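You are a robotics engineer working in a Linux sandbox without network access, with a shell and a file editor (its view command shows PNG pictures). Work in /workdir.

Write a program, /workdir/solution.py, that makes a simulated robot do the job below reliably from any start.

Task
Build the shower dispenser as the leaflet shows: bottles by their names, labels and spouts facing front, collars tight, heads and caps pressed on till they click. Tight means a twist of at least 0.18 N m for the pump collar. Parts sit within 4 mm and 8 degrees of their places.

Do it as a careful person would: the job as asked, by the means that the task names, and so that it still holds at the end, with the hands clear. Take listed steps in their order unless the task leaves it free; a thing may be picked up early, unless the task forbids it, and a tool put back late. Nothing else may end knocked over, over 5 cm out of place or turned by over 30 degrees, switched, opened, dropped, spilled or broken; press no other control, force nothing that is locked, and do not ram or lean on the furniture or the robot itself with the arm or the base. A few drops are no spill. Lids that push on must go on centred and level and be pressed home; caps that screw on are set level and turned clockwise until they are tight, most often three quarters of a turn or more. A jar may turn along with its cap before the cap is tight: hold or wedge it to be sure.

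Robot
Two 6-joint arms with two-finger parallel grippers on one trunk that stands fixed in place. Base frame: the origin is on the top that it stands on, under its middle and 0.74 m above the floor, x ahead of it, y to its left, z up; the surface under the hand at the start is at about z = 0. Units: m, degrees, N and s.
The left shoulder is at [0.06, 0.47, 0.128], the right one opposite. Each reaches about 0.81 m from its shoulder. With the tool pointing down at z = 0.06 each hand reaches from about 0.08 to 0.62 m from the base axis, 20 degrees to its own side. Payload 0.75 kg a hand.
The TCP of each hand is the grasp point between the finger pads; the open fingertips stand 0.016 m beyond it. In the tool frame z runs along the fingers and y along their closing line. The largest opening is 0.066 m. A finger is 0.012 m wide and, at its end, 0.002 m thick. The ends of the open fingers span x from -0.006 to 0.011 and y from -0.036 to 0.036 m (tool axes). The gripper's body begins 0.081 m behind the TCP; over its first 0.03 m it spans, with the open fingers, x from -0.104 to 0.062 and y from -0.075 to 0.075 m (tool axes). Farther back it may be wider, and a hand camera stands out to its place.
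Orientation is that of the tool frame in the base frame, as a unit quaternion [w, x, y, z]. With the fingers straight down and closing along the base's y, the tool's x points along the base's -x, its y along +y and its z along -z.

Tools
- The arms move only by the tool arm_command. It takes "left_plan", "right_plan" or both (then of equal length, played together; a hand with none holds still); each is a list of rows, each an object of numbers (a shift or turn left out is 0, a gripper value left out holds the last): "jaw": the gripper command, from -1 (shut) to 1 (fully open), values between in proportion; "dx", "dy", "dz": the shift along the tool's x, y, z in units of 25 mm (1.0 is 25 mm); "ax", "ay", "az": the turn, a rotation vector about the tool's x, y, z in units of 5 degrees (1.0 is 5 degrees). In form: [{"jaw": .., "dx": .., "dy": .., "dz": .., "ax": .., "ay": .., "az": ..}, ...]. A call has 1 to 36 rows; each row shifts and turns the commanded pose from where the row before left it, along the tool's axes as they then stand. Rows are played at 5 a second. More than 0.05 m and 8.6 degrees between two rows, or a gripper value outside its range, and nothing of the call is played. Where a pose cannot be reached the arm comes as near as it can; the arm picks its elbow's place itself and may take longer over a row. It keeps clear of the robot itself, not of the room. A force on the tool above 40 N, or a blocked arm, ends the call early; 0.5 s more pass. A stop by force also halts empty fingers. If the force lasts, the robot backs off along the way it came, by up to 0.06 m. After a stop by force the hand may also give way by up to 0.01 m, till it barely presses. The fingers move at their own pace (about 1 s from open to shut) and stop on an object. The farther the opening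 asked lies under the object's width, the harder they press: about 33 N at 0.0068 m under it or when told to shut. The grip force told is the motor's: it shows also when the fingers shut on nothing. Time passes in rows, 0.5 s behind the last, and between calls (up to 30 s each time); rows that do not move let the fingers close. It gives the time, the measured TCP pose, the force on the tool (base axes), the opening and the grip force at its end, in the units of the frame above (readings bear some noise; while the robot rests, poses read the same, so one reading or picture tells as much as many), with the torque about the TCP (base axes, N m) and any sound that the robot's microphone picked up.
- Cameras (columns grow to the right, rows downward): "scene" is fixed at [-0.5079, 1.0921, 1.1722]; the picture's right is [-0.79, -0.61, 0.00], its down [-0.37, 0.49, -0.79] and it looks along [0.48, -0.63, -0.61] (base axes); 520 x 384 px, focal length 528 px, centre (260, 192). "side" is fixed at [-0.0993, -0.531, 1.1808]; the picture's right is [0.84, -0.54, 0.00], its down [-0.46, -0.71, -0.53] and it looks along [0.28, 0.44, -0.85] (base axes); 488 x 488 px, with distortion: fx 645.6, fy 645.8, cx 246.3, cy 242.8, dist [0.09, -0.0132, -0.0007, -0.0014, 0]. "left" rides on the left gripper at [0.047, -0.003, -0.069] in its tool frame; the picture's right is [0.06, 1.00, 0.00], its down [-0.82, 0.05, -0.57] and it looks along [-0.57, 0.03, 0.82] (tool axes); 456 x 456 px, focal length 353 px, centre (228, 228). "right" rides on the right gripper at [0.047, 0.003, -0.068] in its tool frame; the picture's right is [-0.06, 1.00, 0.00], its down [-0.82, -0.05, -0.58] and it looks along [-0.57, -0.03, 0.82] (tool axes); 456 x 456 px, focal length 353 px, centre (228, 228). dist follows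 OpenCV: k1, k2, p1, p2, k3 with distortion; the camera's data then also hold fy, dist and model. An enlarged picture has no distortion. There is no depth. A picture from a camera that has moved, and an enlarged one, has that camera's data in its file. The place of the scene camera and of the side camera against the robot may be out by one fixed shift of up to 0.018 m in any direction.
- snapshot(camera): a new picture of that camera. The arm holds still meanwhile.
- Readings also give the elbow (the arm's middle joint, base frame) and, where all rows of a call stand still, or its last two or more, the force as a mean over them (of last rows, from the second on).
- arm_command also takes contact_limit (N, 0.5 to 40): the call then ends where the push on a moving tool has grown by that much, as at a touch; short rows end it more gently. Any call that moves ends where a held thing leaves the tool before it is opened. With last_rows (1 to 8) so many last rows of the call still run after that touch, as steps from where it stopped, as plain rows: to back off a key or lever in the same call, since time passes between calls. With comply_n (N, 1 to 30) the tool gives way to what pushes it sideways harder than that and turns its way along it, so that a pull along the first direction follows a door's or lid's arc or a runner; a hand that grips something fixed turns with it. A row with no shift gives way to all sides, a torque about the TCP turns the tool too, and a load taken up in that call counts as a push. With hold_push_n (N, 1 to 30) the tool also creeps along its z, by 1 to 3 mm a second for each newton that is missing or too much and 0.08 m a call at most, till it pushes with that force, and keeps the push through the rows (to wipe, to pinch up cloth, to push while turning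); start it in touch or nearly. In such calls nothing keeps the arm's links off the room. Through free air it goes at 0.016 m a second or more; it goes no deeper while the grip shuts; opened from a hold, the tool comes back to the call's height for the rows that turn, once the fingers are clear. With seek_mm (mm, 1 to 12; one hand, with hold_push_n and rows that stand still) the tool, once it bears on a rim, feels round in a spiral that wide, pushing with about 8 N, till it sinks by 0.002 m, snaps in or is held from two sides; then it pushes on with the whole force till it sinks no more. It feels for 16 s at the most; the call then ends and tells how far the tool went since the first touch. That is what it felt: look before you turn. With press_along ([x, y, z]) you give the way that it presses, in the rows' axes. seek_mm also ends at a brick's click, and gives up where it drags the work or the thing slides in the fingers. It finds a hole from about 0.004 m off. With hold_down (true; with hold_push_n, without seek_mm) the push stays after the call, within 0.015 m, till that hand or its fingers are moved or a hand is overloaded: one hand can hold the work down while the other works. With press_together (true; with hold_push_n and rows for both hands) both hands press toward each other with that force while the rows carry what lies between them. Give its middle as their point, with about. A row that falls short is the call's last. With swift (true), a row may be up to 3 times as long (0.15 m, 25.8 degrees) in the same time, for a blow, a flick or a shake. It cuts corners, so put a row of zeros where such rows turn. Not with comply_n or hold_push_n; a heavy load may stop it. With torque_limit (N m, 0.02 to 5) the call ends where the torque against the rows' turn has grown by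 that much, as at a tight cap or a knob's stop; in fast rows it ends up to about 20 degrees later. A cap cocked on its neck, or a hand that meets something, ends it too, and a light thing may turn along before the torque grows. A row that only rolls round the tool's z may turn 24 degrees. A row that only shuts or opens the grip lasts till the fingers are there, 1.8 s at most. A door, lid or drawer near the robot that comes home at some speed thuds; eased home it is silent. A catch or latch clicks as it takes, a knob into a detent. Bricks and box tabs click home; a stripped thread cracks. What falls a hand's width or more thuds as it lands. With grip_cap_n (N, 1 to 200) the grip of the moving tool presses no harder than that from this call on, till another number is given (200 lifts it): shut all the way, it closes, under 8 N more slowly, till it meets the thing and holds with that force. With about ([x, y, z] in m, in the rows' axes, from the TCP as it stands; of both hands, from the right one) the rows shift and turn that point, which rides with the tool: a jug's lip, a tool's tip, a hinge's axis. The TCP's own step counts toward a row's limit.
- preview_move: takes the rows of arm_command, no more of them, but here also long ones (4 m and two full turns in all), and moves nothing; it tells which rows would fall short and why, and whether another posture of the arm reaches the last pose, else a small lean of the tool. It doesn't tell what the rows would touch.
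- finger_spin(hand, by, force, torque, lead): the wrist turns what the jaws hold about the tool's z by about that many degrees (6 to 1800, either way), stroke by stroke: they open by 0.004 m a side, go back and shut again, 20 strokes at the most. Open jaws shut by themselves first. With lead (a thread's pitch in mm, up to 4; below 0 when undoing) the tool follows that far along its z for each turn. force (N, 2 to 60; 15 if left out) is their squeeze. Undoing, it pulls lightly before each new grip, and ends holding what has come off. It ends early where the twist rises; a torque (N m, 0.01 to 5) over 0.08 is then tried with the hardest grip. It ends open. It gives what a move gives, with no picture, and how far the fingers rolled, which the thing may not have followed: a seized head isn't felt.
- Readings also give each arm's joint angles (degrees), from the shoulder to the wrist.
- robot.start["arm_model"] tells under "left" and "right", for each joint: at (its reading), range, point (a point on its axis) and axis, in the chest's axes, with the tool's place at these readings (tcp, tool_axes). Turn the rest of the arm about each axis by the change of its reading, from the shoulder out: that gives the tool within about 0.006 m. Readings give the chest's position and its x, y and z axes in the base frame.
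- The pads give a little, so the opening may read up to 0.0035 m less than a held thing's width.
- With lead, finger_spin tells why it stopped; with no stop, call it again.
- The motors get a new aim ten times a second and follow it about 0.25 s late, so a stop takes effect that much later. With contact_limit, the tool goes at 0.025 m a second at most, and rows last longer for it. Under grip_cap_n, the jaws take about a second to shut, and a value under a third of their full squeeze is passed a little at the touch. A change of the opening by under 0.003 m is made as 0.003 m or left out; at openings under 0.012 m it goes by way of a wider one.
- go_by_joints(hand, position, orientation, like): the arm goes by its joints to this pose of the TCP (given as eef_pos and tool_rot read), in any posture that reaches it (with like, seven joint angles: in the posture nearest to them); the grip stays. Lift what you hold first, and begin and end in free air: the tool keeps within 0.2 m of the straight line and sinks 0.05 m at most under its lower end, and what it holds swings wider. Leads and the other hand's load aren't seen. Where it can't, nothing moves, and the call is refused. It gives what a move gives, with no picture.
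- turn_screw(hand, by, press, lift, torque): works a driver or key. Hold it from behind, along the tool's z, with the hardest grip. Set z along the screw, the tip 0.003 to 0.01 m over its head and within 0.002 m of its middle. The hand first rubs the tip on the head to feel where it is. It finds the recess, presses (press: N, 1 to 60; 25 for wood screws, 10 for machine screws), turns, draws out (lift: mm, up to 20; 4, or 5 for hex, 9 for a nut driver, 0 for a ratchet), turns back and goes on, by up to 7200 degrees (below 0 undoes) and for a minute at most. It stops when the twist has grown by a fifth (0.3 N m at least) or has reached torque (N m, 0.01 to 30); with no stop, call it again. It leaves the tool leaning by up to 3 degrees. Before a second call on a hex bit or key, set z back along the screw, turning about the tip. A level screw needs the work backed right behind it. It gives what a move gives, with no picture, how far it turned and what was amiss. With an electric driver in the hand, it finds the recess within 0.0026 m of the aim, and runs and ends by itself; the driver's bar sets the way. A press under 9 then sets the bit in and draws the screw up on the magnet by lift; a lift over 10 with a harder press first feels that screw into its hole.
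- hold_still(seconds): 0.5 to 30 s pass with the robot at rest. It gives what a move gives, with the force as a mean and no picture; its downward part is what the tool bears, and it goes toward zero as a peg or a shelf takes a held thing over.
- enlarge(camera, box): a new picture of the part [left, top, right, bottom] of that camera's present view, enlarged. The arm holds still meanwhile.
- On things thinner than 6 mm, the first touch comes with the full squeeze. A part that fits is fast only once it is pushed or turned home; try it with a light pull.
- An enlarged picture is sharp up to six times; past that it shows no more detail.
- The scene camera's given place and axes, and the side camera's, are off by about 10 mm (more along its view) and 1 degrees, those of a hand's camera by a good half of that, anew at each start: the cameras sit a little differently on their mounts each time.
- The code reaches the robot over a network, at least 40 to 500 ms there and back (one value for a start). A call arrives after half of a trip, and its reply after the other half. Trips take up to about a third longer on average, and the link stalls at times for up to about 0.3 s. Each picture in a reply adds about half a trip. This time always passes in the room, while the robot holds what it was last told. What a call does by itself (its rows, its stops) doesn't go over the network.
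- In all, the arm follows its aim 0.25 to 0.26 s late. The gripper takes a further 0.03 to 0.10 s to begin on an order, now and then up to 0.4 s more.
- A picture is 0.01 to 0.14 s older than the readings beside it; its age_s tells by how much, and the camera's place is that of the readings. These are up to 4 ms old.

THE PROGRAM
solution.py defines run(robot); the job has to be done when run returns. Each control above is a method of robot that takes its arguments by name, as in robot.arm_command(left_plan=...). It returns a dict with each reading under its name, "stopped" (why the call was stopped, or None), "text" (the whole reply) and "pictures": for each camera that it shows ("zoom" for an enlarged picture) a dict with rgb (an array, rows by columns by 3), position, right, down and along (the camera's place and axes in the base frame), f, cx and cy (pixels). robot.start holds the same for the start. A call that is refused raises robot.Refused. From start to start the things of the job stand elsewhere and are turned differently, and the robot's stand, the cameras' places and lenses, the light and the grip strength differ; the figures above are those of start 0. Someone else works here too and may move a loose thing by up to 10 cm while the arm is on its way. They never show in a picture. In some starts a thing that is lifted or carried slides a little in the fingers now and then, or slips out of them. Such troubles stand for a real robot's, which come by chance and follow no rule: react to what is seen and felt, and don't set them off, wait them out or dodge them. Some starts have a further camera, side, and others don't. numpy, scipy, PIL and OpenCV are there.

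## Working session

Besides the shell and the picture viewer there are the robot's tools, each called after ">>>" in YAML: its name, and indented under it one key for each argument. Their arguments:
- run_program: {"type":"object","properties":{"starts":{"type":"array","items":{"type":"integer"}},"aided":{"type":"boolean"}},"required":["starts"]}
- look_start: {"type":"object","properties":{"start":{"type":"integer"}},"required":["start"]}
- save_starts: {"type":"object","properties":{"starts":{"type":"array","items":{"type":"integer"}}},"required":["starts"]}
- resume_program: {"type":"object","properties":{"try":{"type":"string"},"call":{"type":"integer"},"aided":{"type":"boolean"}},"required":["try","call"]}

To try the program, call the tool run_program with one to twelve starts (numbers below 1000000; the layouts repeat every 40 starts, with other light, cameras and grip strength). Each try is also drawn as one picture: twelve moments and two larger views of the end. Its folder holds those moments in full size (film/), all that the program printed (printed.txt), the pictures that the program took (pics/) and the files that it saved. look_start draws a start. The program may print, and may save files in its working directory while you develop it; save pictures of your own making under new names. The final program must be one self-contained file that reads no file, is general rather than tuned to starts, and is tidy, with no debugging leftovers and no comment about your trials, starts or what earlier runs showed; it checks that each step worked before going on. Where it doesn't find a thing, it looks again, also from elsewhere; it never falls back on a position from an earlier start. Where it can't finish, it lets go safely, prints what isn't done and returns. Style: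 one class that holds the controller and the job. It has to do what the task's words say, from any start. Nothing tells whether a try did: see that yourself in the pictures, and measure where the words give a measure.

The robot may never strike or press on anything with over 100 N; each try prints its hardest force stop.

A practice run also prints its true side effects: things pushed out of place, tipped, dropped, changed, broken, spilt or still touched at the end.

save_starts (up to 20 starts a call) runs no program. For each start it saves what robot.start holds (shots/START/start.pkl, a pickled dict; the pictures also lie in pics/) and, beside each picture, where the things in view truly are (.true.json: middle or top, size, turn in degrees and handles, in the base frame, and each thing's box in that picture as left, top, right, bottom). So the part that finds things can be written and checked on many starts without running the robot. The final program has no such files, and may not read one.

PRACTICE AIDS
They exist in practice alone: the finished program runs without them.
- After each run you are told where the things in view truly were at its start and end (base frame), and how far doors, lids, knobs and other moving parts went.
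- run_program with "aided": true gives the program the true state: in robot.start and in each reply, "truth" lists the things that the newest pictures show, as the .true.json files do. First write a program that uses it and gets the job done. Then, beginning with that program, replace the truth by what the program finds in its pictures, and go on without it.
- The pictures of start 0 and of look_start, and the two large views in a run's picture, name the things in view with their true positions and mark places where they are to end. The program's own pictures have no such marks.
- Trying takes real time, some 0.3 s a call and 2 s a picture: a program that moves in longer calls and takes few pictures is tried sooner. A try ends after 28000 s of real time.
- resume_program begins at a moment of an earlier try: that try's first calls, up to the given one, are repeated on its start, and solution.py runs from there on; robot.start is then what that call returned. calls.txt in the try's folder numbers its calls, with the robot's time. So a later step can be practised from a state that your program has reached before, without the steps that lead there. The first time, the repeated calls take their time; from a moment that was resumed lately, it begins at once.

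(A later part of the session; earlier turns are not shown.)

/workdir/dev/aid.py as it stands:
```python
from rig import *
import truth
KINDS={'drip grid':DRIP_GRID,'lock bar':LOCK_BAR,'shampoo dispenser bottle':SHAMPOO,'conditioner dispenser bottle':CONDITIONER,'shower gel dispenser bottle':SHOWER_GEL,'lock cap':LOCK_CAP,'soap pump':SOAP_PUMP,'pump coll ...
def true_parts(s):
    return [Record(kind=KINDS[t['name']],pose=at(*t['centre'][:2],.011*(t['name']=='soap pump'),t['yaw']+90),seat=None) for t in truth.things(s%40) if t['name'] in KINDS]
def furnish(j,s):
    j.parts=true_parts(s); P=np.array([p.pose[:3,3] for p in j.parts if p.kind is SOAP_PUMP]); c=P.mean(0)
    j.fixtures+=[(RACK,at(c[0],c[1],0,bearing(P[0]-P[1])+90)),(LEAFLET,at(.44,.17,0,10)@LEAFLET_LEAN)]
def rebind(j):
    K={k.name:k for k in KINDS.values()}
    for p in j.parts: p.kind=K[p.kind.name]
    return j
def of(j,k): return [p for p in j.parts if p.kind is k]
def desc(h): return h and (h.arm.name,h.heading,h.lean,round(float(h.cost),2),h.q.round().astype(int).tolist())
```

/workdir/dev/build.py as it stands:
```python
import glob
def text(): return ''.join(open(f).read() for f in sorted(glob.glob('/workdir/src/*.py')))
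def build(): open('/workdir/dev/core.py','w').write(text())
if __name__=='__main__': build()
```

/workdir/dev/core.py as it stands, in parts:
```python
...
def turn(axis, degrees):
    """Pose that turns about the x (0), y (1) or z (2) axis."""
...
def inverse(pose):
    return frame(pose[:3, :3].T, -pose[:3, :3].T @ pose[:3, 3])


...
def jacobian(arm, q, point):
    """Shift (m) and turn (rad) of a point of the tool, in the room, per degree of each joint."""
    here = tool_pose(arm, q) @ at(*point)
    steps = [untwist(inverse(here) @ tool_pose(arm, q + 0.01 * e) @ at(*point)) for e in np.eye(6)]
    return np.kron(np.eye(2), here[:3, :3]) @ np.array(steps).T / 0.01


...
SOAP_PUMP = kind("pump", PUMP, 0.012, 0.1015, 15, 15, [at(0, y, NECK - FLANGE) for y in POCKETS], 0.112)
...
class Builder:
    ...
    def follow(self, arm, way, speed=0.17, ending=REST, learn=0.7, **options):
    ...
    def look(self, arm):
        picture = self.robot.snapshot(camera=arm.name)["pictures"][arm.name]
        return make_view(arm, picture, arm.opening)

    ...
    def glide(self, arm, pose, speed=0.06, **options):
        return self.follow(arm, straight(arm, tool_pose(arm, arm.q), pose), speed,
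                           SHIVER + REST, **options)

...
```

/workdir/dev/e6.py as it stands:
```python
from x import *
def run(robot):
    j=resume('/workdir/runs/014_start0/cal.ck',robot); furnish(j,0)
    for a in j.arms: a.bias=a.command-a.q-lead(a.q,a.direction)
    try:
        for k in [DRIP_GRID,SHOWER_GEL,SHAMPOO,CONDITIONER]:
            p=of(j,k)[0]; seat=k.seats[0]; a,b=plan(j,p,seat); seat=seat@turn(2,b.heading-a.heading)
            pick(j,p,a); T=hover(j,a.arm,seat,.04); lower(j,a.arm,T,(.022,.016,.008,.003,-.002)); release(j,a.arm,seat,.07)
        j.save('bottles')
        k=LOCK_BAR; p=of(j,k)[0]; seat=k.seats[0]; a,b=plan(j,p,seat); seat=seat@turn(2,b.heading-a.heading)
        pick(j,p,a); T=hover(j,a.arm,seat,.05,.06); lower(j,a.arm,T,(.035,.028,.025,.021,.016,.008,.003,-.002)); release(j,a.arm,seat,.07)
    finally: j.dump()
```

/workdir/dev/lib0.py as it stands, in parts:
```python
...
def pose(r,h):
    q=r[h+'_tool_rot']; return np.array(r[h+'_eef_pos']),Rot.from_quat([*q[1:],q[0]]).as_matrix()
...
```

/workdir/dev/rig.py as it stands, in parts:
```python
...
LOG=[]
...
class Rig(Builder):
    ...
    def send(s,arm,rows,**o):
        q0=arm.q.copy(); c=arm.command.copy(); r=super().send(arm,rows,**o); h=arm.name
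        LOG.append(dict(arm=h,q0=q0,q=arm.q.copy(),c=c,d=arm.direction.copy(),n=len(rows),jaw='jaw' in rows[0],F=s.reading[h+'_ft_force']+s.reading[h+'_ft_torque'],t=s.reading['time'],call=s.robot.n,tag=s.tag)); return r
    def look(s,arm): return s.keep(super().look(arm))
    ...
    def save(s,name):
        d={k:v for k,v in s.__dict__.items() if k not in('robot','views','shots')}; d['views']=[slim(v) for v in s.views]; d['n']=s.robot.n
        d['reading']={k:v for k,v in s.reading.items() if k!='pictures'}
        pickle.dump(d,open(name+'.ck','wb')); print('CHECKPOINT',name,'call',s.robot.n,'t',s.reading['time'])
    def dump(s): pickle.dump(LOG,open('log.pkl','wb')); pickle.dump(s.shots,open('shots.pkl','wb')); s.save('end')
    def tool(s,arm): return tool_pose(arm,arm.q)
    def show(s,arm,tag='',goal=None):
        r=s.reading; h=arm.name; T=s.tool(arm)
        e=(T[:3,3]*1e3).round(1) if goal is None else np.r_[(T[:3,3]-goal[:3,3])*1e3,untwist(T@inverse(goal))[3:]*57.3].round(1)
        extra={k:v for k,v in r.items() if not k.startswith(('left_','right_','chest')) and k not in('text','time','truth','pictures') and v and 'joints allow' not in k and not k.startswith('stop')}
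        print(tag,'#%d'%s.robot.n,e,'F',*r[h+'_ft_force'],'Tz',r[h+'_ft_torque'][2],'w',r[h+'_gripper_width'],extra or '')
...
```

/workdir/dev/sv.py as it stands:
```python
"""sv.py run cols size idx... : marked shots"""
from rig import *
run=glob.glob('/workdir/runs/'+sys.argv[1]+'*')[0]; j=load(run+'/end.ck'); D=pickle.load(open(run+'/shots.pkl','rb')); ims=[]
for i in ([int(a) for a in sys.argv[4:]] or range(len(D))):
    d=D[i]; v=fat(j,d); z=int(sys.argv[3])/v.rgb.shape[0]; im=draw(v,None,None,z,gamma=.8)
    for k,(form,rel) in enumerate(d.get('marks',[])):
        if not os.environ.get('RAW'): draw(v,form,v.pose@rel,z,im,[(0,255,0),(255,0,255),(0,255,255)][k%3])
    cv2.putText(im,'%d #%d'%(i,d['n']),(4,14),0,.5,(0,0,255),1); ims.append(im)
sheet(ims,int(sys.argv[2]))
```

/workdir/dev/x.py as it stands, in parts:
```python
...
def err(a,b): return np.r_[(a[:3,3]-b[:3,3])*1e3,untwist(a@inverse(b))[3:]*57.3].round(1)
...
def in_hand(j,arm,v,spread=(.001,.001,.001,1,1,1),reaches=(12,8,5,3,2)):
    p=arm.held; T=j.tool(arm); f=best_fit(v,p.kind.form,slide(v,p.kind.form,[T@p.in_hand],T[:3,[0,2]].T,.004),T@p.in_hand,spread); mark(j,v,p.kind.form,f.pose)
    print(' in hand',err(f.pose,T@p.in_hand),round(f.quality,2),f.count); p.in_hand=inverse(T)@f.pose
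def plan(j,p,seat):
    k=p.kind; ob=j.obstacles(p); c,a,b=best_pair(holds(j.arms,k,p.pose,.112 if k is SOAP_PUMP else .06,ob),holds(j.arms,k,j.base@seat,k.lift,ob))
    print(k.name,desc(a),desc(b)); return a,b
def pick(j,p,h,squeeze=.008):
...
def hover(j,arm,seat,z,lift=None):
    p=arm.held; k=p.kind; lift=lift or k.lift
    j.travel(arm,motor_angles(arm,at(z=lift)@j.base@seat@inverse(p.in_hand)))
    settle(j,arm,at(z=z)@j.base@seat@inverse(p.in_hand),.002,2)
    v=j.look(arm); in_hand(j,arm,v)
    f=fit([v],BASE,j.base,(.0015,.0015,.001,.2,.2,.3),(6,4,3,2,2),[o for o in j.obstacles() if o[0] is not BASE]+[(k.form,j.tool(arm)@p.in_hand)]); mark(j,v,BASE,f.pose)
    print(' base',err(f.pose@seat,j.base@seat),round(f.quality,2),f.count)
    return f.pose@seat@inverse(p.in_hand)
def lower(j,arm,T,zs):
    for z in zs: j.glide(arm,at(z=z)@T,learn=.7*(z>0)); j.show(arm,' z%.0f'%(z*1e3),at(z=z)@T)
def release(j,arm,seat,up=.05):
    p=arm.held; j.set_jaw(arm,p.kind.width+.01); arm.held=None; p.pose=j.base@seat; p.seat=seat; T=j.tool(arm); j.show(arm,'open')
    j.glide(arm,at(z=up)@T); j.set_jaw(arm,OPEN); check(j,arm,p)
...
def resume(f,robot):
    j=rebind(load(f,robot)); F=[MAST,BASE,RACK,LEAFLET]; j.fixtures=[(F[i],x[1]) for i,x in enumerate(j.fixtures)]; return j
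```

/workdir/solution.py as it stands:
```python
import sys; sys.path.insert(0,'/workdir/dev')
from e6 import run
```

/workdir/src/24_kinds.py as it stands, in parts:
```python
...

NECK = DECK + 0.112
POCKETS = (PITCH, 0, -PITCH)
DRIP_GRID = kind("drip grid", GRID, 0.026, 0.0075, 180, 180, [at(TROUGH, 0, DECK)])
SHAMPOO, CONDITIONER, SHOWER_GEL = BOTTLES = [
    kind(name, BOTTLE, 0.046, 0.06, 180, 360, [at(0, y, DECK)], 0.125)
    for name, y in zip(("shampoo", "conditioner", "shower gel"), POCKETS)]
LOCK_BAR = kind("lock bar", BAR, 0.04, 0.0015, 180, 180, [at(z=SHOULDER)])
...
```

```bash
cd /workdir/dev; grep -E "^ (base|placed|TRUE|z)" ../runs/019_start0/printed.txt | head -30 | cut -c1-90; python3 sv.py 019 3 560 22 23 24
```

```text
 base [ 0.1 -0.8 -0.   0.  -0.  -0. ] 0.91 27
 z22 #80 [ 0.7  1.3 -1.5  0.1 -0.1  0.2] F -2.1 3.7 0.1 Tz 0.05 w 0.0248 
 z16 #81 [ 1.   0.2  0.2 -0.1  0.1  0. ] F 0.4 0.2 1.8 Tz 0.0 w 0.0248 
 z8 #82 [ 0.1  0.5  0.2  0.2  0.1 -0. ] F 0.6 0.9 1.5 Tz 0.04 w 0.0248 
 z3 #83 [ 0.1 -0.1  0.1 -0.1 -0.1  0. ] F 0.2 2.0 1.0 Tz 0.0 w 0.0248 
 z-2 #84 [-0.2 -0.1  2.6 -0.2 -0.  -0.1] F 0.9 -0.5 9.7 Tz -0.05 w 0.0248 
 placed [-0.5  0.1  2.4  0.5 -0.1 -0.1] 0.65 114
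 TRUE {'centre': [0.244, 0.05, 0.029], 'yaw': -90.0, 'tilt': 0, 'foot_top_z': [0.022, 0.03
 base [ 0.1 -0.   0.1 -0.  -0.  -0. ] 0.76 25
 z22 #106 [ 0.7  1.  -0.7  0.2 -0.3  0.2] F 2.9 -3.0 2.0 Tz 0.03 w 0.0449 
 z16 #107 [ 0.3 -0.7  1.8 -0.3  0.  -0.1] F -2.0 3.0 0.4 Tz 0.06 w 0.0449 
 z8 #108 [-0.2  0.2 -0.5  0.1  0.1  0.2] F 2.2 -2.3 3.1 Tz 0.01 w 0.0449 
 z3 #109 [-0.8  0.1 -0.4 -0.  -0.1 -0.4] F 1.4 -3.7 1.9 Tz 0.0 w 0.0449 
 z-2 #110 [-0.3 -0.5  2.9 -0.2 -0.   0.2] F 3.0 -4.5 12.1 Tz 0.09 w 0.0449 
 placed [ 0.5  0.8  1.1  0.8 -0.2 -0.2] 0.57 106
 TRUE {'centre': [0.3, -0.022, 0.078], 'yaw': -90.0, 'tilt': 0, 'foot_top_z': [0.022, 0.13
 base [ 0.4 -0.7  0.2  0.  -0.1 -0. ] 0.78 63
 z22 #131 [ 1.3  0.7  0.4 -0.   0.  -0.3] F 0.0 -0.3 2.4 Tz 0.01 w 0.0449 
 z16 #132 [ 0.1  0.3 -0.5 -0.  -0.1 -0.1] F 0.8 -1.1 3.8 Tz 0.01 w 0.0449 
 z8 #133 [ 0.1  0.   0.1 -0.  -0.1 -0.1] F -0.7 1.8 0.8 Tz 0.02 w 0.0449 
 z3 #134 [-0.6  0.6  0.4  0.1 -0.   0. ] F -0.1 0.5 1.8 Tz 0.02 w 0.0449 
 z-2 #135 [-0.6  0.3  2.6 -0.   0.  -0.1] F -0.5 3.1 9.3 Tz -0.02 w 0.0449 
 placed [ 0.2  1.5  2.5  0.4 -0.1  0.2] 0.68 123
 TRUE {'centre': [0.3, 0.122, 0.078], 'yaw': -90.0, 'tilt': 0, 'foot_top_z': [0.022, 0.134
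 base [ 0.  -0.4 -0.1 -0.   0.  -0.1] 0.8 56
 z22 #157 [ 0.5  1.  -0.5  0.3  0.1  0.1] F -2.8 3.2 0.1 Tz 0.03 w 0.0449 
 z16 #158 [ 0.5 -0.8  0.9  0.1 -0.1 -0.1] F -1.4 0.6 2.1 Tz -0.01 w 0.0449 
 z8 #159 [-0.3 -0.7  1.5 -0.1  0.1 -0.2] F 1.3 -0.6 2.4 Tz -0.01 w 0.0449 
 z3 #160 [ 0.1  0.1 -1.5  0.   0.   0.4] F 1.6 -2.9 8.4 Tz -0.01 w 0.0449 
 z-2 #161 [ 0.5 -0.2  3.3 -0.3 -0.2 -0.1] F 0.1 -0.2 10.0 Tz -0.02 w 0.0449 
```

View /workdir/view/a.png

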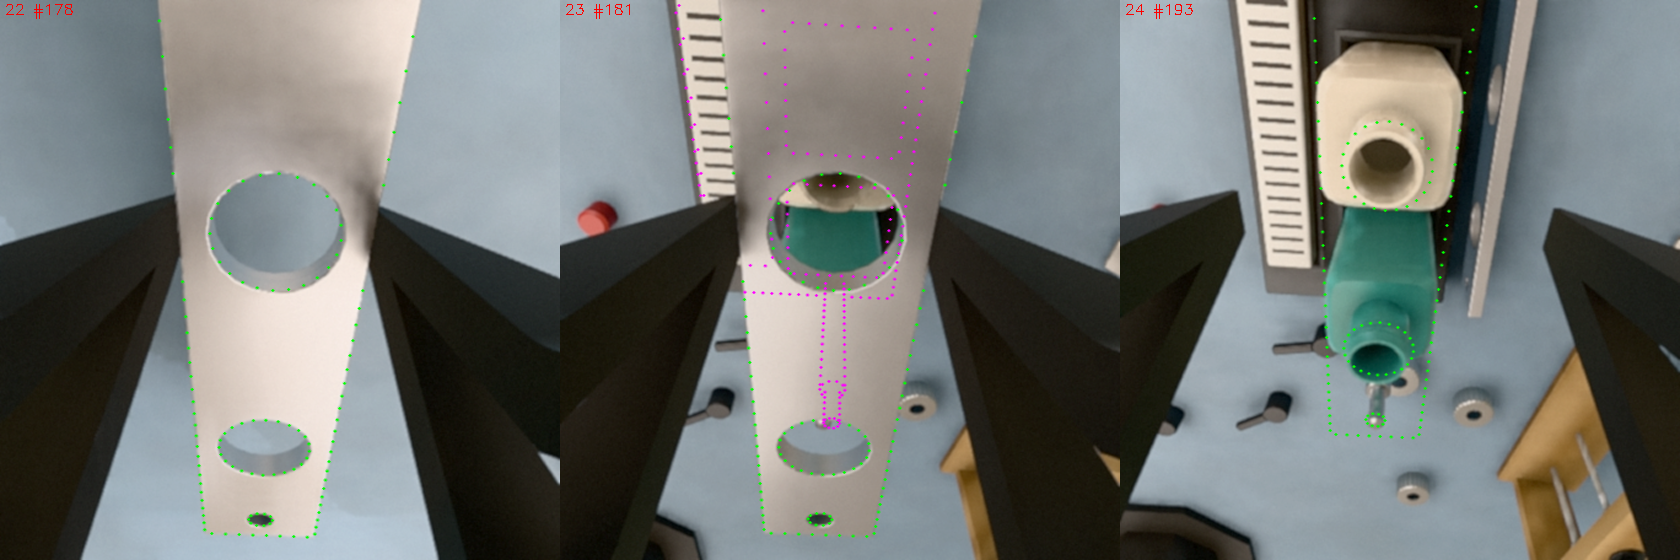

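```bash
cd /workdir; python3 - <<'E'
p='src/24_kinds.py'; s=open(p).read()
s=s.replace('NECK = DECK + 0.112','FLOOR, NECK = 0.022, 0.134').replace('0, DECK)','0, FLOOR)').replace('y, DECK)','y, FLOOR)')
open(p,'w').write(s)
p='dev/x.py'; s=open(p).read()
s=s.replace("    return f.pose@seat@inverse(p.in_hand)","    return (f.pose if f.count>60 else j.base)@seat@inverse(p.in_hand)")
s+='''def probe(j,arm,T,zs,lag=.004):
    out=[]
    for z in zs:
        j.glide(arm,at(z=z)@T,learn=0); e=err(j.tool(arm),T); out.append(e)
        if e[2]*1e-3-z>lag: break
    return out
'''
open(p,'w').write(s)
E
cd dev; cat > e9.py <<'E'
from x import *
def run(robot):
    j=resume('/workdir/runs/019_start0/bottles.ck',robot)
    try:
        k=LOCK_BAR; p=of(j,k)[0]; seat=k.seats[0]; a,b=plan(j,p,seat); seat=seat@turn(2,b.heading-a.heading); arm=a.arm
        pick(j,p,a); T=hover(j,arm,seat,.05,.06)
        for x,y,w in[(0,0,0),(1.5,0,0),(-1.5,0,0),(0,1.5,0),(0,-1.5,0),(0,0,.7),(0,0,-.7),(2.5,0,0),(-2.5,0,0),(0,2.5,0),(0,-2.5,0),(0,0,0)]:
            T0=j.base@seat@inverse(p.in_hand); T=j.base@at(x*1e-3,y*1e-3,0,w)@seat@inverse(p.in_hand)
            for z in(.04,.033,.029,.027): j.glide(arm,at(z=z)@T)
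            o=probe(j,arm,T,(.022,.018,.014,.008,.002,-.003)); print((x,y,w),*[(e+[x,y,0,0,0,w])[[0,1,2,5]] for e in o],j.reading['left_ft_force'])
            j.glide(arm,at(z=.035)@T0@at(z=0) if 0 else at(z=.035-o[-1][2]*1e-3)@j.tool(arm),learn=0); in_hand(j,arm,j.look(arm))
    finally: j.dump()
E
sed -i 's/e6/e9/' ../solution.py
```

```text
(no output)
```

>>> resume_program:
  try: "019_start0"
  call: 165
  aided: true

```text
start 0: the program ran to its end; ended at 555 s after 146 calls; force stops 0; side effects: shower bar is still touched; picture: runs/020_start0/film.png
truly, at the start (base frame, m): lock bar middle [0.311, 0.341, 0.004], turned -95.0 degrees; drip grid middle [0.186, 0.314, 0.007], turned -82.0 degrees; shampoo dispenser bottle middle [0.391, 0.299, 0.056], turned 84.0 degrees; soap pump middle [0.478, -0.16, 0.074], turned -100.0 degrees; conditioner dispenser bottle middle [0.422, 0.369, 0.056], turned 12.0 degrees; soap pump middle [0.469, -0.21, 0.074], turned -100.0 degrees; shower gel dispenser bottle middle [0.393, 0.166, 0.056], turned -171.0 degrees; soap pump middle [0.46, -0.259, 0.074], turned -100.0 degrees; pump collar middle [0.313, -0.155, 0.008], turned -59.0 degrees; pump head middle [0.244, -0.125, 0.009], turned -80.0 degrees; pump collar middle [0.376, -0.187, 0.008], turned -70.0 degrees; pump head middle [0.107, -0.215, 0.009], turned -121.0 degrees; pump collar middle [0.336, -0.307, 0.008], turned -54.0 degrees; pump head middle [0.203, -0.206, 0.009], turned -59.0 degrees; lock cap middle [0.147, 0.095, 0.008], turned -50.0 degrees; lock cap middle [0.157, -0.034, 0.008], turned -61.0 degrees
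truly, at the end (base frame, m): lock bar middle [0.301, 0.05, 0.148], turned 90.0 degrees; drip grid middle [0.244, 0.05, 0.029], turned -90.0 degrees; shampoo dispenser bottle middle [0.3, 0.122, 0.078], turned -90.0 degrees; soap pump middle [0.478, -0.16, 0.074], turned -100.0 degrees; conditioner dispenser bottle middle [0.3, 0.05, 0.078], turned -90.0 degrees; soap pump middle [0.469, -0.21, 0.074], turned -100.0 degrees; shower gel dispenser bottle middle [0.3, -0.023, 0.078], turned -90.0 degrees; soap pump middle [0.46, -0.259, 0.074], turned -100.0 degrees; pump collar middle [0.313, -0.155, 0.008], turned -59.0 degrees; pump head middle [0.244, -0.125, 0.009], turned -80.0 degrees; pump collar middle [0.376, -0.187, 0.008], turned -70.0 degrees; pump head middle [0.107, -0.215, 0.009], turned -121.0 degrees; pump collar middle [0.336, -0.307, 0.008], turned -54.0 degrees; pump head middle [0.203, -0.206, 0.009], turned -59.0 degrees; lock cap middle [0.147, 0.095, 0.008], turned -50.0 degrees; lock cap middle [0.157, -0.034, 0.008], turned -61.0 degrees
3 
 in hand [-0.1  0.  -0.6 -0.1  0.   0.1] 0.9 124
 settle #179 [ 0.2  1.1 -1.2  0.4 -0.4  0.3] F 6.2 -10.1 0.4 Tz -0.01 w 0.0393 
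 in hand [-0.7 -0.1  0.3 -0.1  0.1 -0.2] 0.78 124
 base [ 3.5 -0.  -0.5  0.  -0.   0. ] 0.71 14
(0, 0, 0) [ 0.6 -0.6 22.2  0.3] [ 0.1 -1.2 18.8  0.3] [ 0.5 -1.2 13.4  0.1] [ 0.7 -1.2 11.1  0. ] [ 0.6 -1.   1.5  0.1] [ 0.9 -0.6  0.9 -0.1] [4.8, -9.6, 2.6]
 in hand [ 0.3  0.1  0.4 -0.1  0.2 -0. ] 0.77 124
(1.5, 0, 0) [ 1.6  0.2 20.6 -0.1] [ 1.9  0.1 19.8 -0.3] [ 1.2 -0.5 14.8 -0.3] [ 0.7  0.1  7.4 -0.3] [ 1.2 -0.4  3.4 -0.3] [ 1.2 -0.6  0.8 -0.3] [0.9, -0.7, 10.2]
 in hand [-0.2  0.1 -0.3  0.2  0.2  0.2] 0.83 124
(-1.5, 0, 0) [-2.5  0.7 21.  -0.1] [-1.6  0.1 18.8 -0.1] [-1.   0.3 13.8 -0.1] [-0.9  0.1  7.8 -0.1] [-0.8  0.3  1.4 -0.1] [-0.8  0.3  0.4 -0.1] [2.1, -1.7, 7.4]
 in hand [-0.  -0.1  0.2  0.4 -0.2  0. ] 0.82 124
(0, 1.5, 0) [-0.6  0.6 21.7 -0.3] [-0.1  1.1 19.  -0.3] [ 0.2  0.9 16.6 -0.2] [0.8 0.6 7.6 0. ] [ 0.   0.6  4.  -0.3] [ 0.2  0.8  0.9 -0.4] [-0.4, -0.9, 8.2]
 in hand [ 0.1  0.   0.  -0.1 -0.1  0. ] 0.82 124
(0, -1.5, 0) [-0.4 -2.1 22.3  0.1] [ 0.  -1.6 19.   0. ] [ 0.  -1.1 14.   0.1] [ 0.7 -1.4  9.1  0.1] [ 0.1 -1.4  2.3  0.1] [-0.2 -1.2  0.7  0.1] [-1.1, 2.8, 5.6]
 in hand [-0.   0.2 -0.1  0.3  0.  -0. ] 0.79 124
(0, 0, 0.7) [ 0.  -0.7 22.7  0.8] [ 0.4 -0.7 18.8  0.5] [ 0.2  0.  13.8  0.4] [ 0.  -0.5  8.1  0.4] [-0.1 -0.7  3.1  0.4] [ 0.  -1.   0.7  0.4] [-1.5, 4.8, 2.2]
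 in hand [ 0.2 -0.1  0.1  0.3  0.1 -0. ] 0.81 124
(0, 0, -0.7) [ 0.   0.3 21.4 -0.7] [ 0.4 -0.8 18.6 -0.6] [ 0.4 -0.9 15.1 -0.4] [ 0.3 -0.7  8.9 -0.4] [ 0.5 -0.7  3.  -0.4] [ 0.5 -1.4  0.8 -0.4] [1.4, -3.7, 12.0]
 in hand [ 0.1 -0.2  0.   0.4 -0.1  0.1] 0.75 124
(2.5, 0, 0) [ 2.8 -0.6 22.2 -0.2] [ 2.6 -0.3 19.5 -0.2] [ 2.6 -0.3 19.5 -0.2] [1.1, -2.0, 11.6]
 in hand [-0.1  0.3  0.   0.6 -0.1  0. ] 0.79 124
(-2.5, 0, 0) [-2.1 -0.2 21.  -0.3] [-2.1 -0.1 20.1 -0.3] [-1.6 -0.2 17.1 -0.5] [-1.6 -0.6 12.2 -0.2] [-0.5, 1.4, 3.7]
 in hand [-0.   0.1  0.3 -3.5  0.  -0.2] 0.81 124
(0, 2.5, 0) [-0.2  2.8 23.8 -0.1] [-0.3  2.6 22.3 -0.1] [-3.7, 8.0, 2.0]
 in hand [-0.1 -0.1 -0.2 -0.6  0.1 -0. ] 0.81 124
(0, -2.5, 0) [ 0.5 -2.6 24.6  0.1] [ 0.  -2.9 23.6  0. ] [0.7, 0.0, 8.4]
 in hand [-0.  -0.1  0.4  1.5  0.2 -0.2] 0.8 124
(0, 0, 0) [-0.2  0.3 22.1  0.1] [ 0.2 -0.3 17.8  0. ] [ 0.3 -0.2 16.   0.1] [-0.1  0.5  9.   0. ] [ 0.4 -0.4  1.5  0.1] [ 0.3 -0.4  1.3  0. ] [1.5, -2.4, -1.3]
 in hand [0.1 0.3 0.  0.4 0.1 0. ] 0.78 124
CHECKPOINT end call 311 t 554.4
```

```bash
cd /workdir
cd dev; cat >> x.py <<'E'
STIFF=np.array([.72,4.3,4,.25,1.7,.3])
def press(j,arm,F,q=None):
    q=arm.q if q is None else q
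    return j.follow(arm,[q-np.degrees(jacobian(arm,q,(.0033,0,.0113))[2])*F/STIFF],.03,learn=0)
E
cat > e10.py <<'E'
from x import *
def run(robot):
    j=resume('/workdir/runs/020_start0/end.ck',robot)
    try:
        arm=j.arms[0]; p=arm.held; seat=at(z=SHOULDER,yaw=180); T=j.base@seat@inverse(p.in_hand)
        for z in(.033,.029,.027): j.glide(arm,at(z=z)@T)
        print(probe(j,arm,T,(.022,.018,.014,.008,.002,-.003))[-1]); release(j,arm,seat,.07); j.save('bar')
        k=LOCK_CAP
        for p,seat in zip(sorted(of(j,k),key=lambda p:-p.pose[1,3]),k.seats):
            a,b=plan(j,p,seat); seat=seat@turn(2,b.heading-a.heading); arm=a.arm
            pick(j,p,a); T=hover(j,arm,seat,.04,.05)
            lower(j,arm,T,(.025,.018,.014)); in_hand(j,arm,j.look(arm))
            print(*probe(j,arm,T,(.010,.007,.004,.001,-.002,-.005))); in_hand(j,arm,j.look(arm))
            for F in(10,15,20,25,30):
                press(j,arm,F); j.show(arm,'press %d'%F,T)
                if 'click' in j.reading['text']: print(j.reading['text'][-300:]); break
            j.follow(arm,[arm.q],learn=0); in_hand(j,arm,j.look(arm))
            release(j,arm,seat,.05)
    finally: j.dump()
E
sed -i 's/e9/e10/' ../solution.py
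```

```text
(no output)
```

>>> resume_program:
  try: "020_start0"
  call: 311
  aided: true

```text
start 0: the program ran to its end; ended at 703 s after 88 calls; force stops 2, the hardest at 41 N; side effects: none; picture: runs/021_start0/film.png
truly, at the start (base frame, m): lock bar middle [0.311, 0.341, 0.004], turned -95.0 degrees; drip grid middle [0.186, 0.314, 0.007], turned -82.0 degrees; shampoo dispenser bottle middle [0.391, 0.299, 0.056], turned 84.0 degrees; soap pump middle [0.478, -0.16, 0.074], turned -100.0 degrees; conditioner dispenser bottle middle [0.422, 0.369, 0.056], turned 12.0 degrees; soap pump middle [0.469, -0.21, 0.074], turned -100.0 degrees; shower gel dispenser bottle middle [0.393, 0.166, 0.056], turned -171.0 degrees; soap pump middle [0.46, -0.259, 0.074], turned -100.0 degrees; pump collar middle [0.313, -0.155, 0.008], turned -59.0 degrees; pump head middle [0.244, -0.125, 0.009], turned -80.0 degrees; pump collar middle [0.376, -0.187, 0.008], turned -70.0 degrees; pump head middle [0.107, -0.215, 0.009], turned -121.0 degrees; pump collar middle [0.336, -0.307, 0.008], turned -54.0 degrees; pump head middle [0.203, -0.206, 0.009], turned -59.0 degrees; lock cap middle [0.147, 0.095, 0.008], turned -50.0 degrees; lock cap middle [0.157, -0.034, 0.008], turned -61.0 degrees
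truly, at the end (base frame, m): lock bar middle [0.3, 0.049, 0.115], turned 90.0 degrees; drip grid middle [0.244, 0.05, 0.029], turned -90.0 degrees; shampoo dispenser bottle middle [0.3, 0.122, 0.078], turned -90.0 degrees; soap pump middle [0.478, -0.16, 0.074], turned -100.0 degrees; conditioner dispenser bottle middle [0.3, 0.05, 0.078], turned -90.0 degrees; soap pump middle [0.469, -0.21, 0.074], turned -100.0 degrees; shower gel dispenser bottle middle [0.3, -0.023, 0.078], turned -90.0 degrees; soap pump middle [0.46, -0.259, 0.074], turned -100.0 degrees; pump collar middle [0.313, -0.155, 0.008], turned -59.0 degrees; pump head middle [0.244, -0.125, 0.009], turned -80.0 degrees; pump collar middle [0.376, -0.187, 0.008], turned -70.0 degrees; pump head middle [0.107, -0.215, 0.009], turned -121.0 degrees; pump collar middle [0.336, -0.307, 0.008], turned -54.0 degrees; pump head middle [0.203, -0.206, 0.009], turned -59.0 degrees; lock cap middle [0.3, 0.163, 0.127], turned 46.0 degrees; lock cap middle [0.3, -0.063, 0.127], turned 150.0 degrees
 136.6] F -1.7 1.3 -1.0 Tz 0.01 w 0.0281 
 placed [ 1.2 -0.9 -1.6  0.3 -0.   0. ] 0.69 42
 TRUE {'centre': [0.3, 0.163, 0.127], 'yaw': 46.0, 'tilt': 0, 'foot_top_z': [0.119, 0.135]}
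lock cap ('right', 90, 0, 0.02, [76, 26, 94, 3, 62, -130]) ('right', 330, 0, 1.58, [58, 25, 72, 3, 85, 0])
hover #363 [-5.7  1.7  5.3  0.  -1.2  0.8] F 1.2 2.8 2.7 Tz -0.01 w 0.066 
 seen [ 2.7 -0.8 -1.4 -0.   0.  -0. ] 0.85 54
 down #367 [-1.  -0.8  1.  -0.1 -0.2  0.3] F -0.7 2.2 3.8 Tz -0.02 w 0.034 
 down #368 [-0.5 -1.5 -1.2 -0.2 -0.2  0. ] F -0.1 -1.9 1.4 Tz 0.03 w 0.034 
 settle #369 [-0.6 -0.1 -0.6  0.1 -0.1  0.3] F 1.3 3.0 3.2 Tz 0.04 w 0.034 
shut #370 [-0.9 -0.1 -0.6  0.2  0.1 -0.1] F -0.5 1.0 4.0 Tz 0.03 w 0.0172 
 in hand [-0.6  0.2  0.7  0.   0.1  0. ] 0.88 30
 up #372 [-1.2 -2.  -2.4 -0.2  0.2 -0.1] F -0.7 0.5 -5.7 Tz 0.01 w 0.0172 
 up #373 [-0.5  0.3  0.2  0.   0.2 -0. ] F 0.9 4.7 -2.9 Tz 0.01 w 0.0172 
 in hand [ 0.4  0.  -0.1  0.  -0.  -0. ] 0.85 30
 settle #376 [ 0.4  0.9  1.5  0.   0.1 -0.3] F 0.2 -0.7 1.7 Tz 0.04 w 0.0172 
 in hand [-0.1  0.9  0.1 -0.2  0.1  0. ] 0.78 30
 base [ 0.3 -0.   0.1  0.1  0.1 -0.1] 0.82 115
 z25 #378 [ 0.   0.9 -2.6 -0.2  0.2  0.1] F 6.6 10.7 1.8 Tz 0.05 w 0.0172 
 z18 #379 [ 0.2 -0.2 -0.2 -0.1  0.1 -0. ] F 7.4 10.8 1.3 Tz 0.05 w 0.0172 
 z14 #380 [ 0.3 -0.1  0.1  0.1  0.  -0.4] F 6.9 10.1 2.0 Tz -0.01 w 0.0172 
 in hand [-0.2 -0.2  0.  -0.2  0.   0. ] 0.79 30
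[ 0.7 -0.6 10.5  0.1 -0.3 -0. ] [ 0.3 -0.1  8.7  0.3 -0.1 -0. ] [ 0.1  0.   6.2  0.2 -0.2 -0.2] [ 0.  -0.1  2.8  0.3 -0.3 -0.2] [ 0.4  0.4  1.4  0.5 -0.4  0.1] [ 0.1  0.3  0.2  0.6 -0.4  0.1]
 in hand [ 0.2  0.   0.  -0.2  0.1 -0. ] 0.88 30
press 10 #389 [ 0.2  0.2  0.1  0.8 -0.5  0.1] F 3.9 8.4 19.1 Tz 0.04 w 0.0172 
press 15 #390 [ 0.2  0.1 -0.2  1.  -0.7  0.2] F 5.7 9.8 23.2 Tz 0.0 w 0.0172 
press 20 #391 [ 0.3 -0.1 -0.2  1.2 -0.7  0.2] F 4.9 8.9 25.7 Tz -0.02 w 0.0172 
press 25 #392 [ 0.2 -0.3 -0.1  1.3 -1.   0.2] F 7.1 12.1 35.2 Tz 0.03 w 0.0172 
stopped: stopped in row 9 (right hand): the force on the tool passed its limit at 40 N (the readings are from after the stop); the commanded pose is now the measured one
press 30 #393 [-0.1 -0.1 -0.2  1.7 -1.1  0.3] F 1.9 4.5 6.1 Tz -0.01 w 0.0172 
 in hand [ 0.   0.4  0.6 -0.9  0.6 -0. ] 0.82 30
open #396 [305.3 -60.8 136.1] F 4.3 5.4 9.7 Tz 0.1 w 0.0274 
 placed [ 0.7  0.8 -1.4  0.1 -0.1 -0. ] 0.78 42
 TRUE {'centre': [0.3, -0.063, 0.127], 'yaw': 150.0, 'tilt': 0, 'foot_top_z': [0.119, 0.135]}
CHECKPOINT end call 399 t 703.0
```

```bash
cd /workdir/dev; head -38 ../runs/021_start0/printed.txt | cut -c1-220 | grep -v -E "^ (down|up|settle)"; sed -n '380,388p' ../runs/021_start0/calls.txt | cut -c1-250; tail -20 ../runs/021_start0/calls.txt | cut -c1-200; python3 sv.py 021 4 400 4 5 6 8 12 13 14 16
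```

```text
[ 0.4 -1.   1.3 -0.5 -0.3  0.1]
open #321 [303.8  45.8 128.5] F 0.6 -0.2 -0.1 Tz -0.02 w 0.0505 
 placed [ 0.1 -0.4  2.3  0.5  0.3  0.1] 0.9 101
 TRUE {'centre': [0.3, 0.049, 0.115], 'yaw': 90.0, 'tilt': 0, 'foot_top_z': [0.111, 0.119]}
CHECKPOINT bar call 324 t 577.0
lock cap ('left', 90, 0, 0.0, [-78, 17, 110, 0, 53, 62]) ('left', 225, 0, 1.56, [-52, 8, 97, 0, 74, -7])
hover #325 [ 1.4 -0.6  1.  -0.  -0.5  0.2] F 1.5 -1.1 3.5 Tz 0.03 w 0.066 
 seen [ 2.3 -2.3 -1.4 -0.   0.  -0. ] 0.77 54
shut #332 [ 0.5  0.4  0.1  0.1 -0.1 -0.1] F 1.4 -0.4 6.3 Tz 0.03 w 0.0172 
 in hand [-0.6 -0.3  0.4 -0.3  0.  -0. ] 0.84 31
 in hand [ 0.2 -0.2 -0.5  0.1  0.  -0. ] 0.74 31
 in hand [-0.4  0.2 -0.2  0.4  0.2 -0. ] 0.78 31
 base [ 0.4 -0.5  0.1  0.  -0.1 -0.1] 0.8 102
 z25 #340 [-0.4  0.6  0.   0.   0.3  0.3] F -1.0 1.6 1.8 Tz 0.06 w 0.0172 
 z18 #341 [-0.1 -0.2 -0.7 -0.   0.2 -0.1] F 1.5 -1.6 3.0 Tz 0.01 w 0.0172 
 z14 #342 [-0.8 -0.  -0.5  0.2 -0.2 -0.1] F -0.5 -0.6 2.2 Tz 0.03 w 0.0172 
 in hand [-0.2 -0.2  0.4  0.2  0.1  0. ] 0.83 32
[ 0.8 -0.3 11.  -0.2 -0.   0.2] [ 0.5 -0.1  6.8 -0.2 -0.   0.2] [ 0.2 -0.7  3.8 -0.2 -0.1  0.1] [ 0.2 -0.3  1.2 -0.3 -0.2  0.1] [ 0.4 -0.6  0.7 -0.3 -0.3  0.1] [ 0.6 -1.   0.5 -0.5 -0.5  0.2]
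 in hand [0.1 0.2 0.1 0.3 0.1 0. ] 0.81 31
press 10 #351 [ 0.8 -0.3 -0.7 -0.4 -0.5  0.2] F 0.0 1.2 12.6 Tz -0.06 w 0.0172 {'heard': 'snap'}
press 15 #352 [ 0.8 -0.4 -0.9 -0.6 -0.6  0.2] F 3.3 -3.8 20.4 Tz 0.01 w 0.0172 
press 20 #353 [ 0.5 -0.6 -1.6 -0.8 -0.8  0.2] F 4.9 -5.6 29.8 Tz -0.04 w 0.0172 
press 25 #354 [ 0.5 -0.6 -1.6 -0.9 -0.8  0.2] F 5.9 -6.6 36.2 Tz -0.01 w 0.0172 
stopped: stopped in row 8 (left hand): the force on the tool passed its limit at 41 N (the readings are from after the stop); the commanded pose is now the measured one
press 30 #355 [ 0.5 -0.4 -1.3 -1.2 -1.2  0.2] F -0.8 1.8 0.6 Tz 0.04 w 0.0172 
 in hand [0.1 0.1 0.8 0.5 0.7 0. ] 0.74 31
open #358 [305.5 159.9 136.6] F -1.7 1.3 -1.0 Tz 0.01 w 0.0281 
 placed [ 1.2 -0.9 -1.6  0.3 -0.   0. ] 0.69 42
 TRUE {'centre': [0.3, 0.163, 0.127], 'yaw': 46.0, 'tilt': 0, 'foot_top_z': [0.119, 0.135]}
lock cap ('right', 90, 0, 0.02, [76, 26, 94, 3, 62, -130]) ('right', 330, 0, 1.58, [58, 25, 72, 3, 85, 0])
hover #363 [-5.7  1.7  5.3  0.  -1.2  0.8] F 1.2 2.8 2.7 Tz -0.01 w 0.066 
 seen [ 2.7 -0.8 -1.4 -0.   0.  -0. ] 0.85 54
380 675.2 s arm_command
381 675.3 s snapshot
382 677.4 s arm_command
383 679.2 s arm_command
384 681.0 s arm_command
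385 682.9 s arm_command
386 684.7 s arm_command
387 686.5 s arm_command
388 686.6 s snapshot
380 675.2 s arm_command
381 675.3 s snapshot
382 677.4 s arm_command
383 679.2 s arm_command
384 681.0 s arm_command
385 682.9 s arm_command
386 684.7 s arm_command
387 686.5 s arm_command
388 686.6 s snapshot
389 688.4 s arm_command
390 690.2 s arm_command
391 692.2 s arm_command
392 694.4 s arm_command
393 696.7 s arm_command
394 697.9 s arm_command
395 698.0 s snapshot
396 699.2 s arm_command
397 701.8 s arm_command
398 703.0 s arm_command
399 703.1 s snapshot
```

View /workdir/view/a.png

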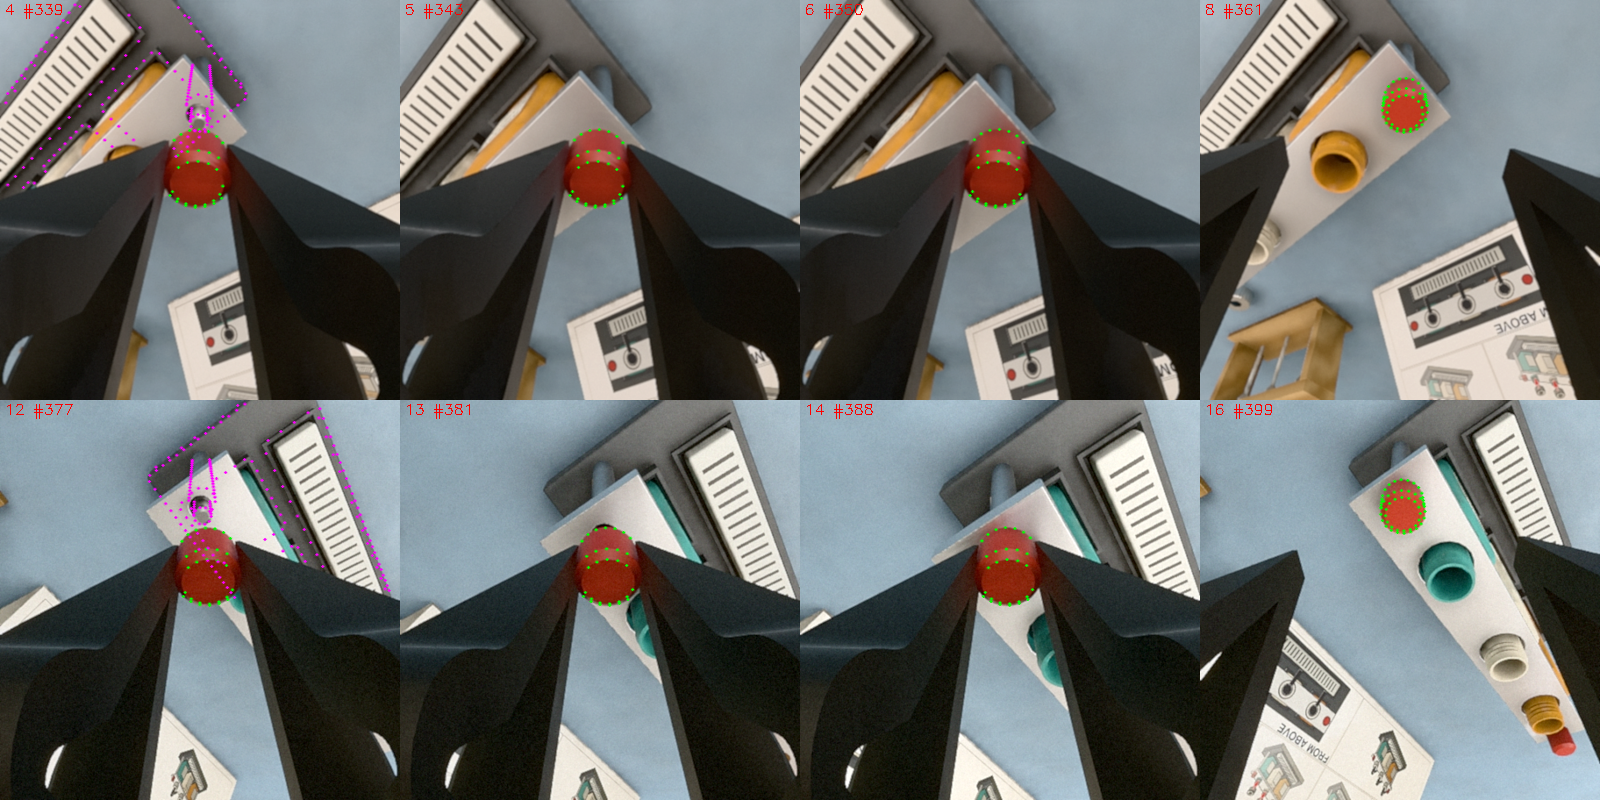

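```bash
cd /workdir
cd dev; python3 - <<'E'
s=open('rig.py').read()
s=s.replace("        LOG.append(","        if s.reading.get('heard'): print('  HEARD',s.reading['heard'],'#%d'%s.robot.n)\n        LOG.append(")
open('rig.py','w').write(s)
E
cat > e11.py <<'E'
from x import *
def run(robot):
    j=resume('/workdir/runs/021_start0/end.ck',robot)
    try:
        k=SOAP_PUMP
        for p,seat in zip(sorted(of(j,k),key=lambda p:-p.pose[1,3]),k.seats):
            a,b=plan(j,p,seat); seat=seat@turn(2,b.heading-a.heading); arm=a.arm
            pick(j,p,a); T=hover(j,arm,seat,.112)
            lower(j,arm,T,(.104,.09,.06,.04,.03))
            print(*probe(j,arm,T,(.025,.02,.015,.010,.006,.002,-.002,-.005))); in_hand(j,arm,j.look(arm))
            release(j,arm,seat,.05)
    finally: j.dump()
E
sed -i 's/e10/e11/' ../solution.py
```

```text
(no output)
```

>>> resume_program:
  try: "021_start0"
  call: 399
  aided: true

```text
start 0: the program ran to its end; ended at 871 s after 101 calls; force stops 2, the hardest at 41 N; side effects: none; picture: runs/022_start0/film.png
truly, at the start (base frame, m): lock bar middle [0.311, 0.341, 0.004], turned -95.0 degrees; drip grid middle [0.186, 0.314, 0.007], turned -82.0 degrees; shampoo dispenser bottle middle [0.391, 0.299, 0.056], turned 84.0 degrees; soap pump middle [0.478, -0.16, 0.074], turned -100.0 degrees; conditioner dispenser bottle middle [0.422, 0.369, 0.056], turned 12.0 degrees; soap pump middle [0.469, -0.21, 0.074], turned -100.0 degrees; shower gel dispenser bottle middle [0.393, 0.166, 0.056], turned -171.0 degrees; soap pump middle [0.46, -0.259, 0.074], turned -100.0 degrees; pump collar middle [0.313, -0.155, 0.008], turned -59.0 degrees; pump head middle [0.244, -0.125, 0.009], turned -80.0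 degrees; pump collar middle [0.376, -0.187, 0.008], turned -70.0 degrees; pump head middle [0.107, -0.215, 0.009], turned -121.0 degrees; pump collar middle [0.336, -0.307, 0.008], turned -54.0 degrees; pump head middle [0.203, -0.206, 0.009], turned -59.0 degrees; lock cap middle [0.147, 0.095, 0.008], turned -50.0 degrees; lock cap middle [0.157, -0.034, 0.008], turned -61.0 degrees
truly, at the end (base frame, m): lock bar middle [0.3, 0.049, 0.115], turned 90.0 degrees; drip grid middle [0.244, 0.05, 0.029], turned -90.0 degrees; shampoo dispenser bottle middle [0.3, 0.122, 0.078], turned -90.0 degrees; soap pump middle [0.3, 0.123, 0.1], turned -46.0 degrees; conditioner dispenser bottle middle [0.3, 0.05, 0.078], turned -90.0 degrees; soap pump middle [0.301, 0.05, 0.1], turned -76.0 degrees; shower gel dispenser bottle middle [0.3, -0.022, 0.078], turned -90.0 degrees; soap pump middle [0.301, -0.021, 0.1], turned -45.0 degrees; pump collar middle [0.313, -0.155, 0.008], turned -59.0 degrees; pump head middle [0.244, -0.125, 0.009], turned -80.0 degrees; pump collar middle [0.376, -0.187, 0.008], turned -70.0 degrees; pump head middle [0.107, -0.215, 0.009], turned -121.0 degrees; pump collar middle [0.336, -0.307, 0.008], turned -54.0 degrees; pump head middle [0.203, -0.206, 0.009], turned -59.0 degrees; lock cap middle [0.3, 0.163, 0.127], turned 46.0 degrees; lock cap middle [0.3, -0.063, 0.127], turned 150.0 degrees
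106 
 z30 #454 [-0.3  0.4  1.7  0.3 -0.1  0. ] F -1.1 -3.4 -0.4 Tz 0.04 w 0.0106 
[-0.2 -0.6 25.7  0.1 -0.2 -0.1] [-0.4 -0.3 22.4  0.2 -0.1  0.1] [-0.1  0.2 18.5  0.2 -0.2  0.2] [-0.3  0.4 12.7  0.3 -0.2  0.1] [ 0.5  0.2  9.6  0.4 -0.3 -0.1] [ 0.3 -0.8  4.9  0.2 -0.3  0. ] [ 0.1 -0.7  2.1  0.4 -0.3 -0.1]
 in hand [ 0.1  0.  -0.7  0.   0.   0. ] 0.36 69
open #463 [300.9  45.8 157.4] F 0.2 1.4 3.9 Tz 0.01 w 0.0215 
 placed [ 0.  -1.   0.8  0.2 -0.1 -0. ] 0.54 64
 TRUE {'centre': [0.301, 0.05, 0.1], 'yaw': -76.0, 'tilt': 0, 'foot_top_z': [0.037, 0.163]}
pump ('right', 285, 10, 0.9, [28, 15, 90, -1, 69, 27]) ('right', 330, 10, 0.69, [60, 24, 70, 3, 78, 3])
hover #467 [-1.5  1.1  3.3  1.  -0.2  0.2] F -7.6 -3.8 -3.3 Tz 0.05 w 0.066 
 seen [ 2.1 -0.   0.2 -0.   0.1 -0. ] 0.61 57
 down #471 [ 1.4  0.4  0.8  0.4 -0.1 -0. ] F 2.2 2.9 3.2 Tz 0.02 w 0.0281 
 down #472 [ 1.2  0.8  1.4  0.1 -0.1 -0. ] F 2.9 0.8 3.0 Tz 0.02 w 0.0281 
 settle #473 [-0.2  0.6 -1.5  0.1  0.   0.2] F 1.6 1.2 3.1 Tz 0.0 w 0.0281 
 settle #474 [-0.3 -0.1 -1.  -0.   0.2  0.2] F -1.8 -1.4 -5.5 Tz 0.03 w 0.0281 
shut #475 [-0.1 -0.2 -0.4  0.   0.2 -0.2] F 0.7 0.8 0.1 Tz -0.01 w 0.0109 
 in hand [ 0.2  0.2  0.1 -0.3  0.3  0. ] 0.24 72
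 up #477 [-0.1 -0.9 -3.1 -0.4  0.4 -0.1] F 2.3 0.3 -5.1 Tz 0.02 w 0.0109 
 up #478 [-0.4 -0.6  2.1  0.2 -0.1 -0.1] F -3.4 -0.8 -0.8 Tz 0.0 w 0.0109 
 in hand [-0.1 -0.7  0.  -0.1 -0.1  0. ] 0.44 72
 settle #481 [ 0.1  0.6  0.9 -0.1 -0.4 -0.1] F -7.3 -13.1 -9.2 Tz 0.04 w 0.0109 
 in hand [-0.6  0.1  0.1  0.2 -0.1  0. ] 0.47 74
 base [ 0.1  0.2  0.   0.   0.  -0.1] 0.83 73
 z104 #483 [-0.5  1.5 -1.   0.   0.3  0.2] F 8.2 13.9 6.8 Tz 0.03 w 0.0109 
 z90 #484 [-0.2  0.6 -1.1 -0.1 -0.1  0.2] F 4.1 8.0 2.0 Tz 0.01 w 0.0109 
 z60 #485 [-0.4 -0.3 -0.9 -0.4  0.1 -0.1] F 6.8 12.9 5.2 Tz 0.01 w 0.0109 
 z40 #486 [-0.   0.5  0.3  0.2 -0.2  0.2] F 3.3 6.0 0.1 Tz 0.04 w 0.0109 
 z30 #487 [ 0.4 -0.1  2.1  0.2  0.1 -0.1] F 0.9 0.5 2.7 Tz 0.0 w 0.0109 
[ 0.4 -0.4 24.2 -0.1 -0.1 -0.1] [ 0.6 -0.1 21.  -0.  -0.2  0. ] [ 0.  -0.4 14.9 -0.2 -0.1 -0.1] [ 0.6  0.4 11.9  0.2 -0.1 -0.1] [ 0.6 -0.5  7.1 -0.   0.1 -0.1] [ 0.7 -0.3  2.9 -0.1 -0.1 -0. ] [ 0.9  0.1  0.4 -0.  -0.2 -0. ] [ 1.2  1.5  0.5  0.5 -0.4 -0.1]
 in hand [ 0.8  0.2 -0.6 -0.3 -0.1 -0. ] 0.34 72
open #497 [304.9 -20.8 154.2] F 0.7 1.7 2.4 Tz 0.03 w 0.0218 
 placed [ 0.8  0.5 -0.8 -0.4  0.3  0. ] 0.5 62
 TRUE {'centre': [0.301, -0.021, 0.1], 'yaw': -45.0, 'tilt': 0, 'foot_top_z': [0.037, 0.163]}
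CHECKPOINT end call 500 t 870.8
```

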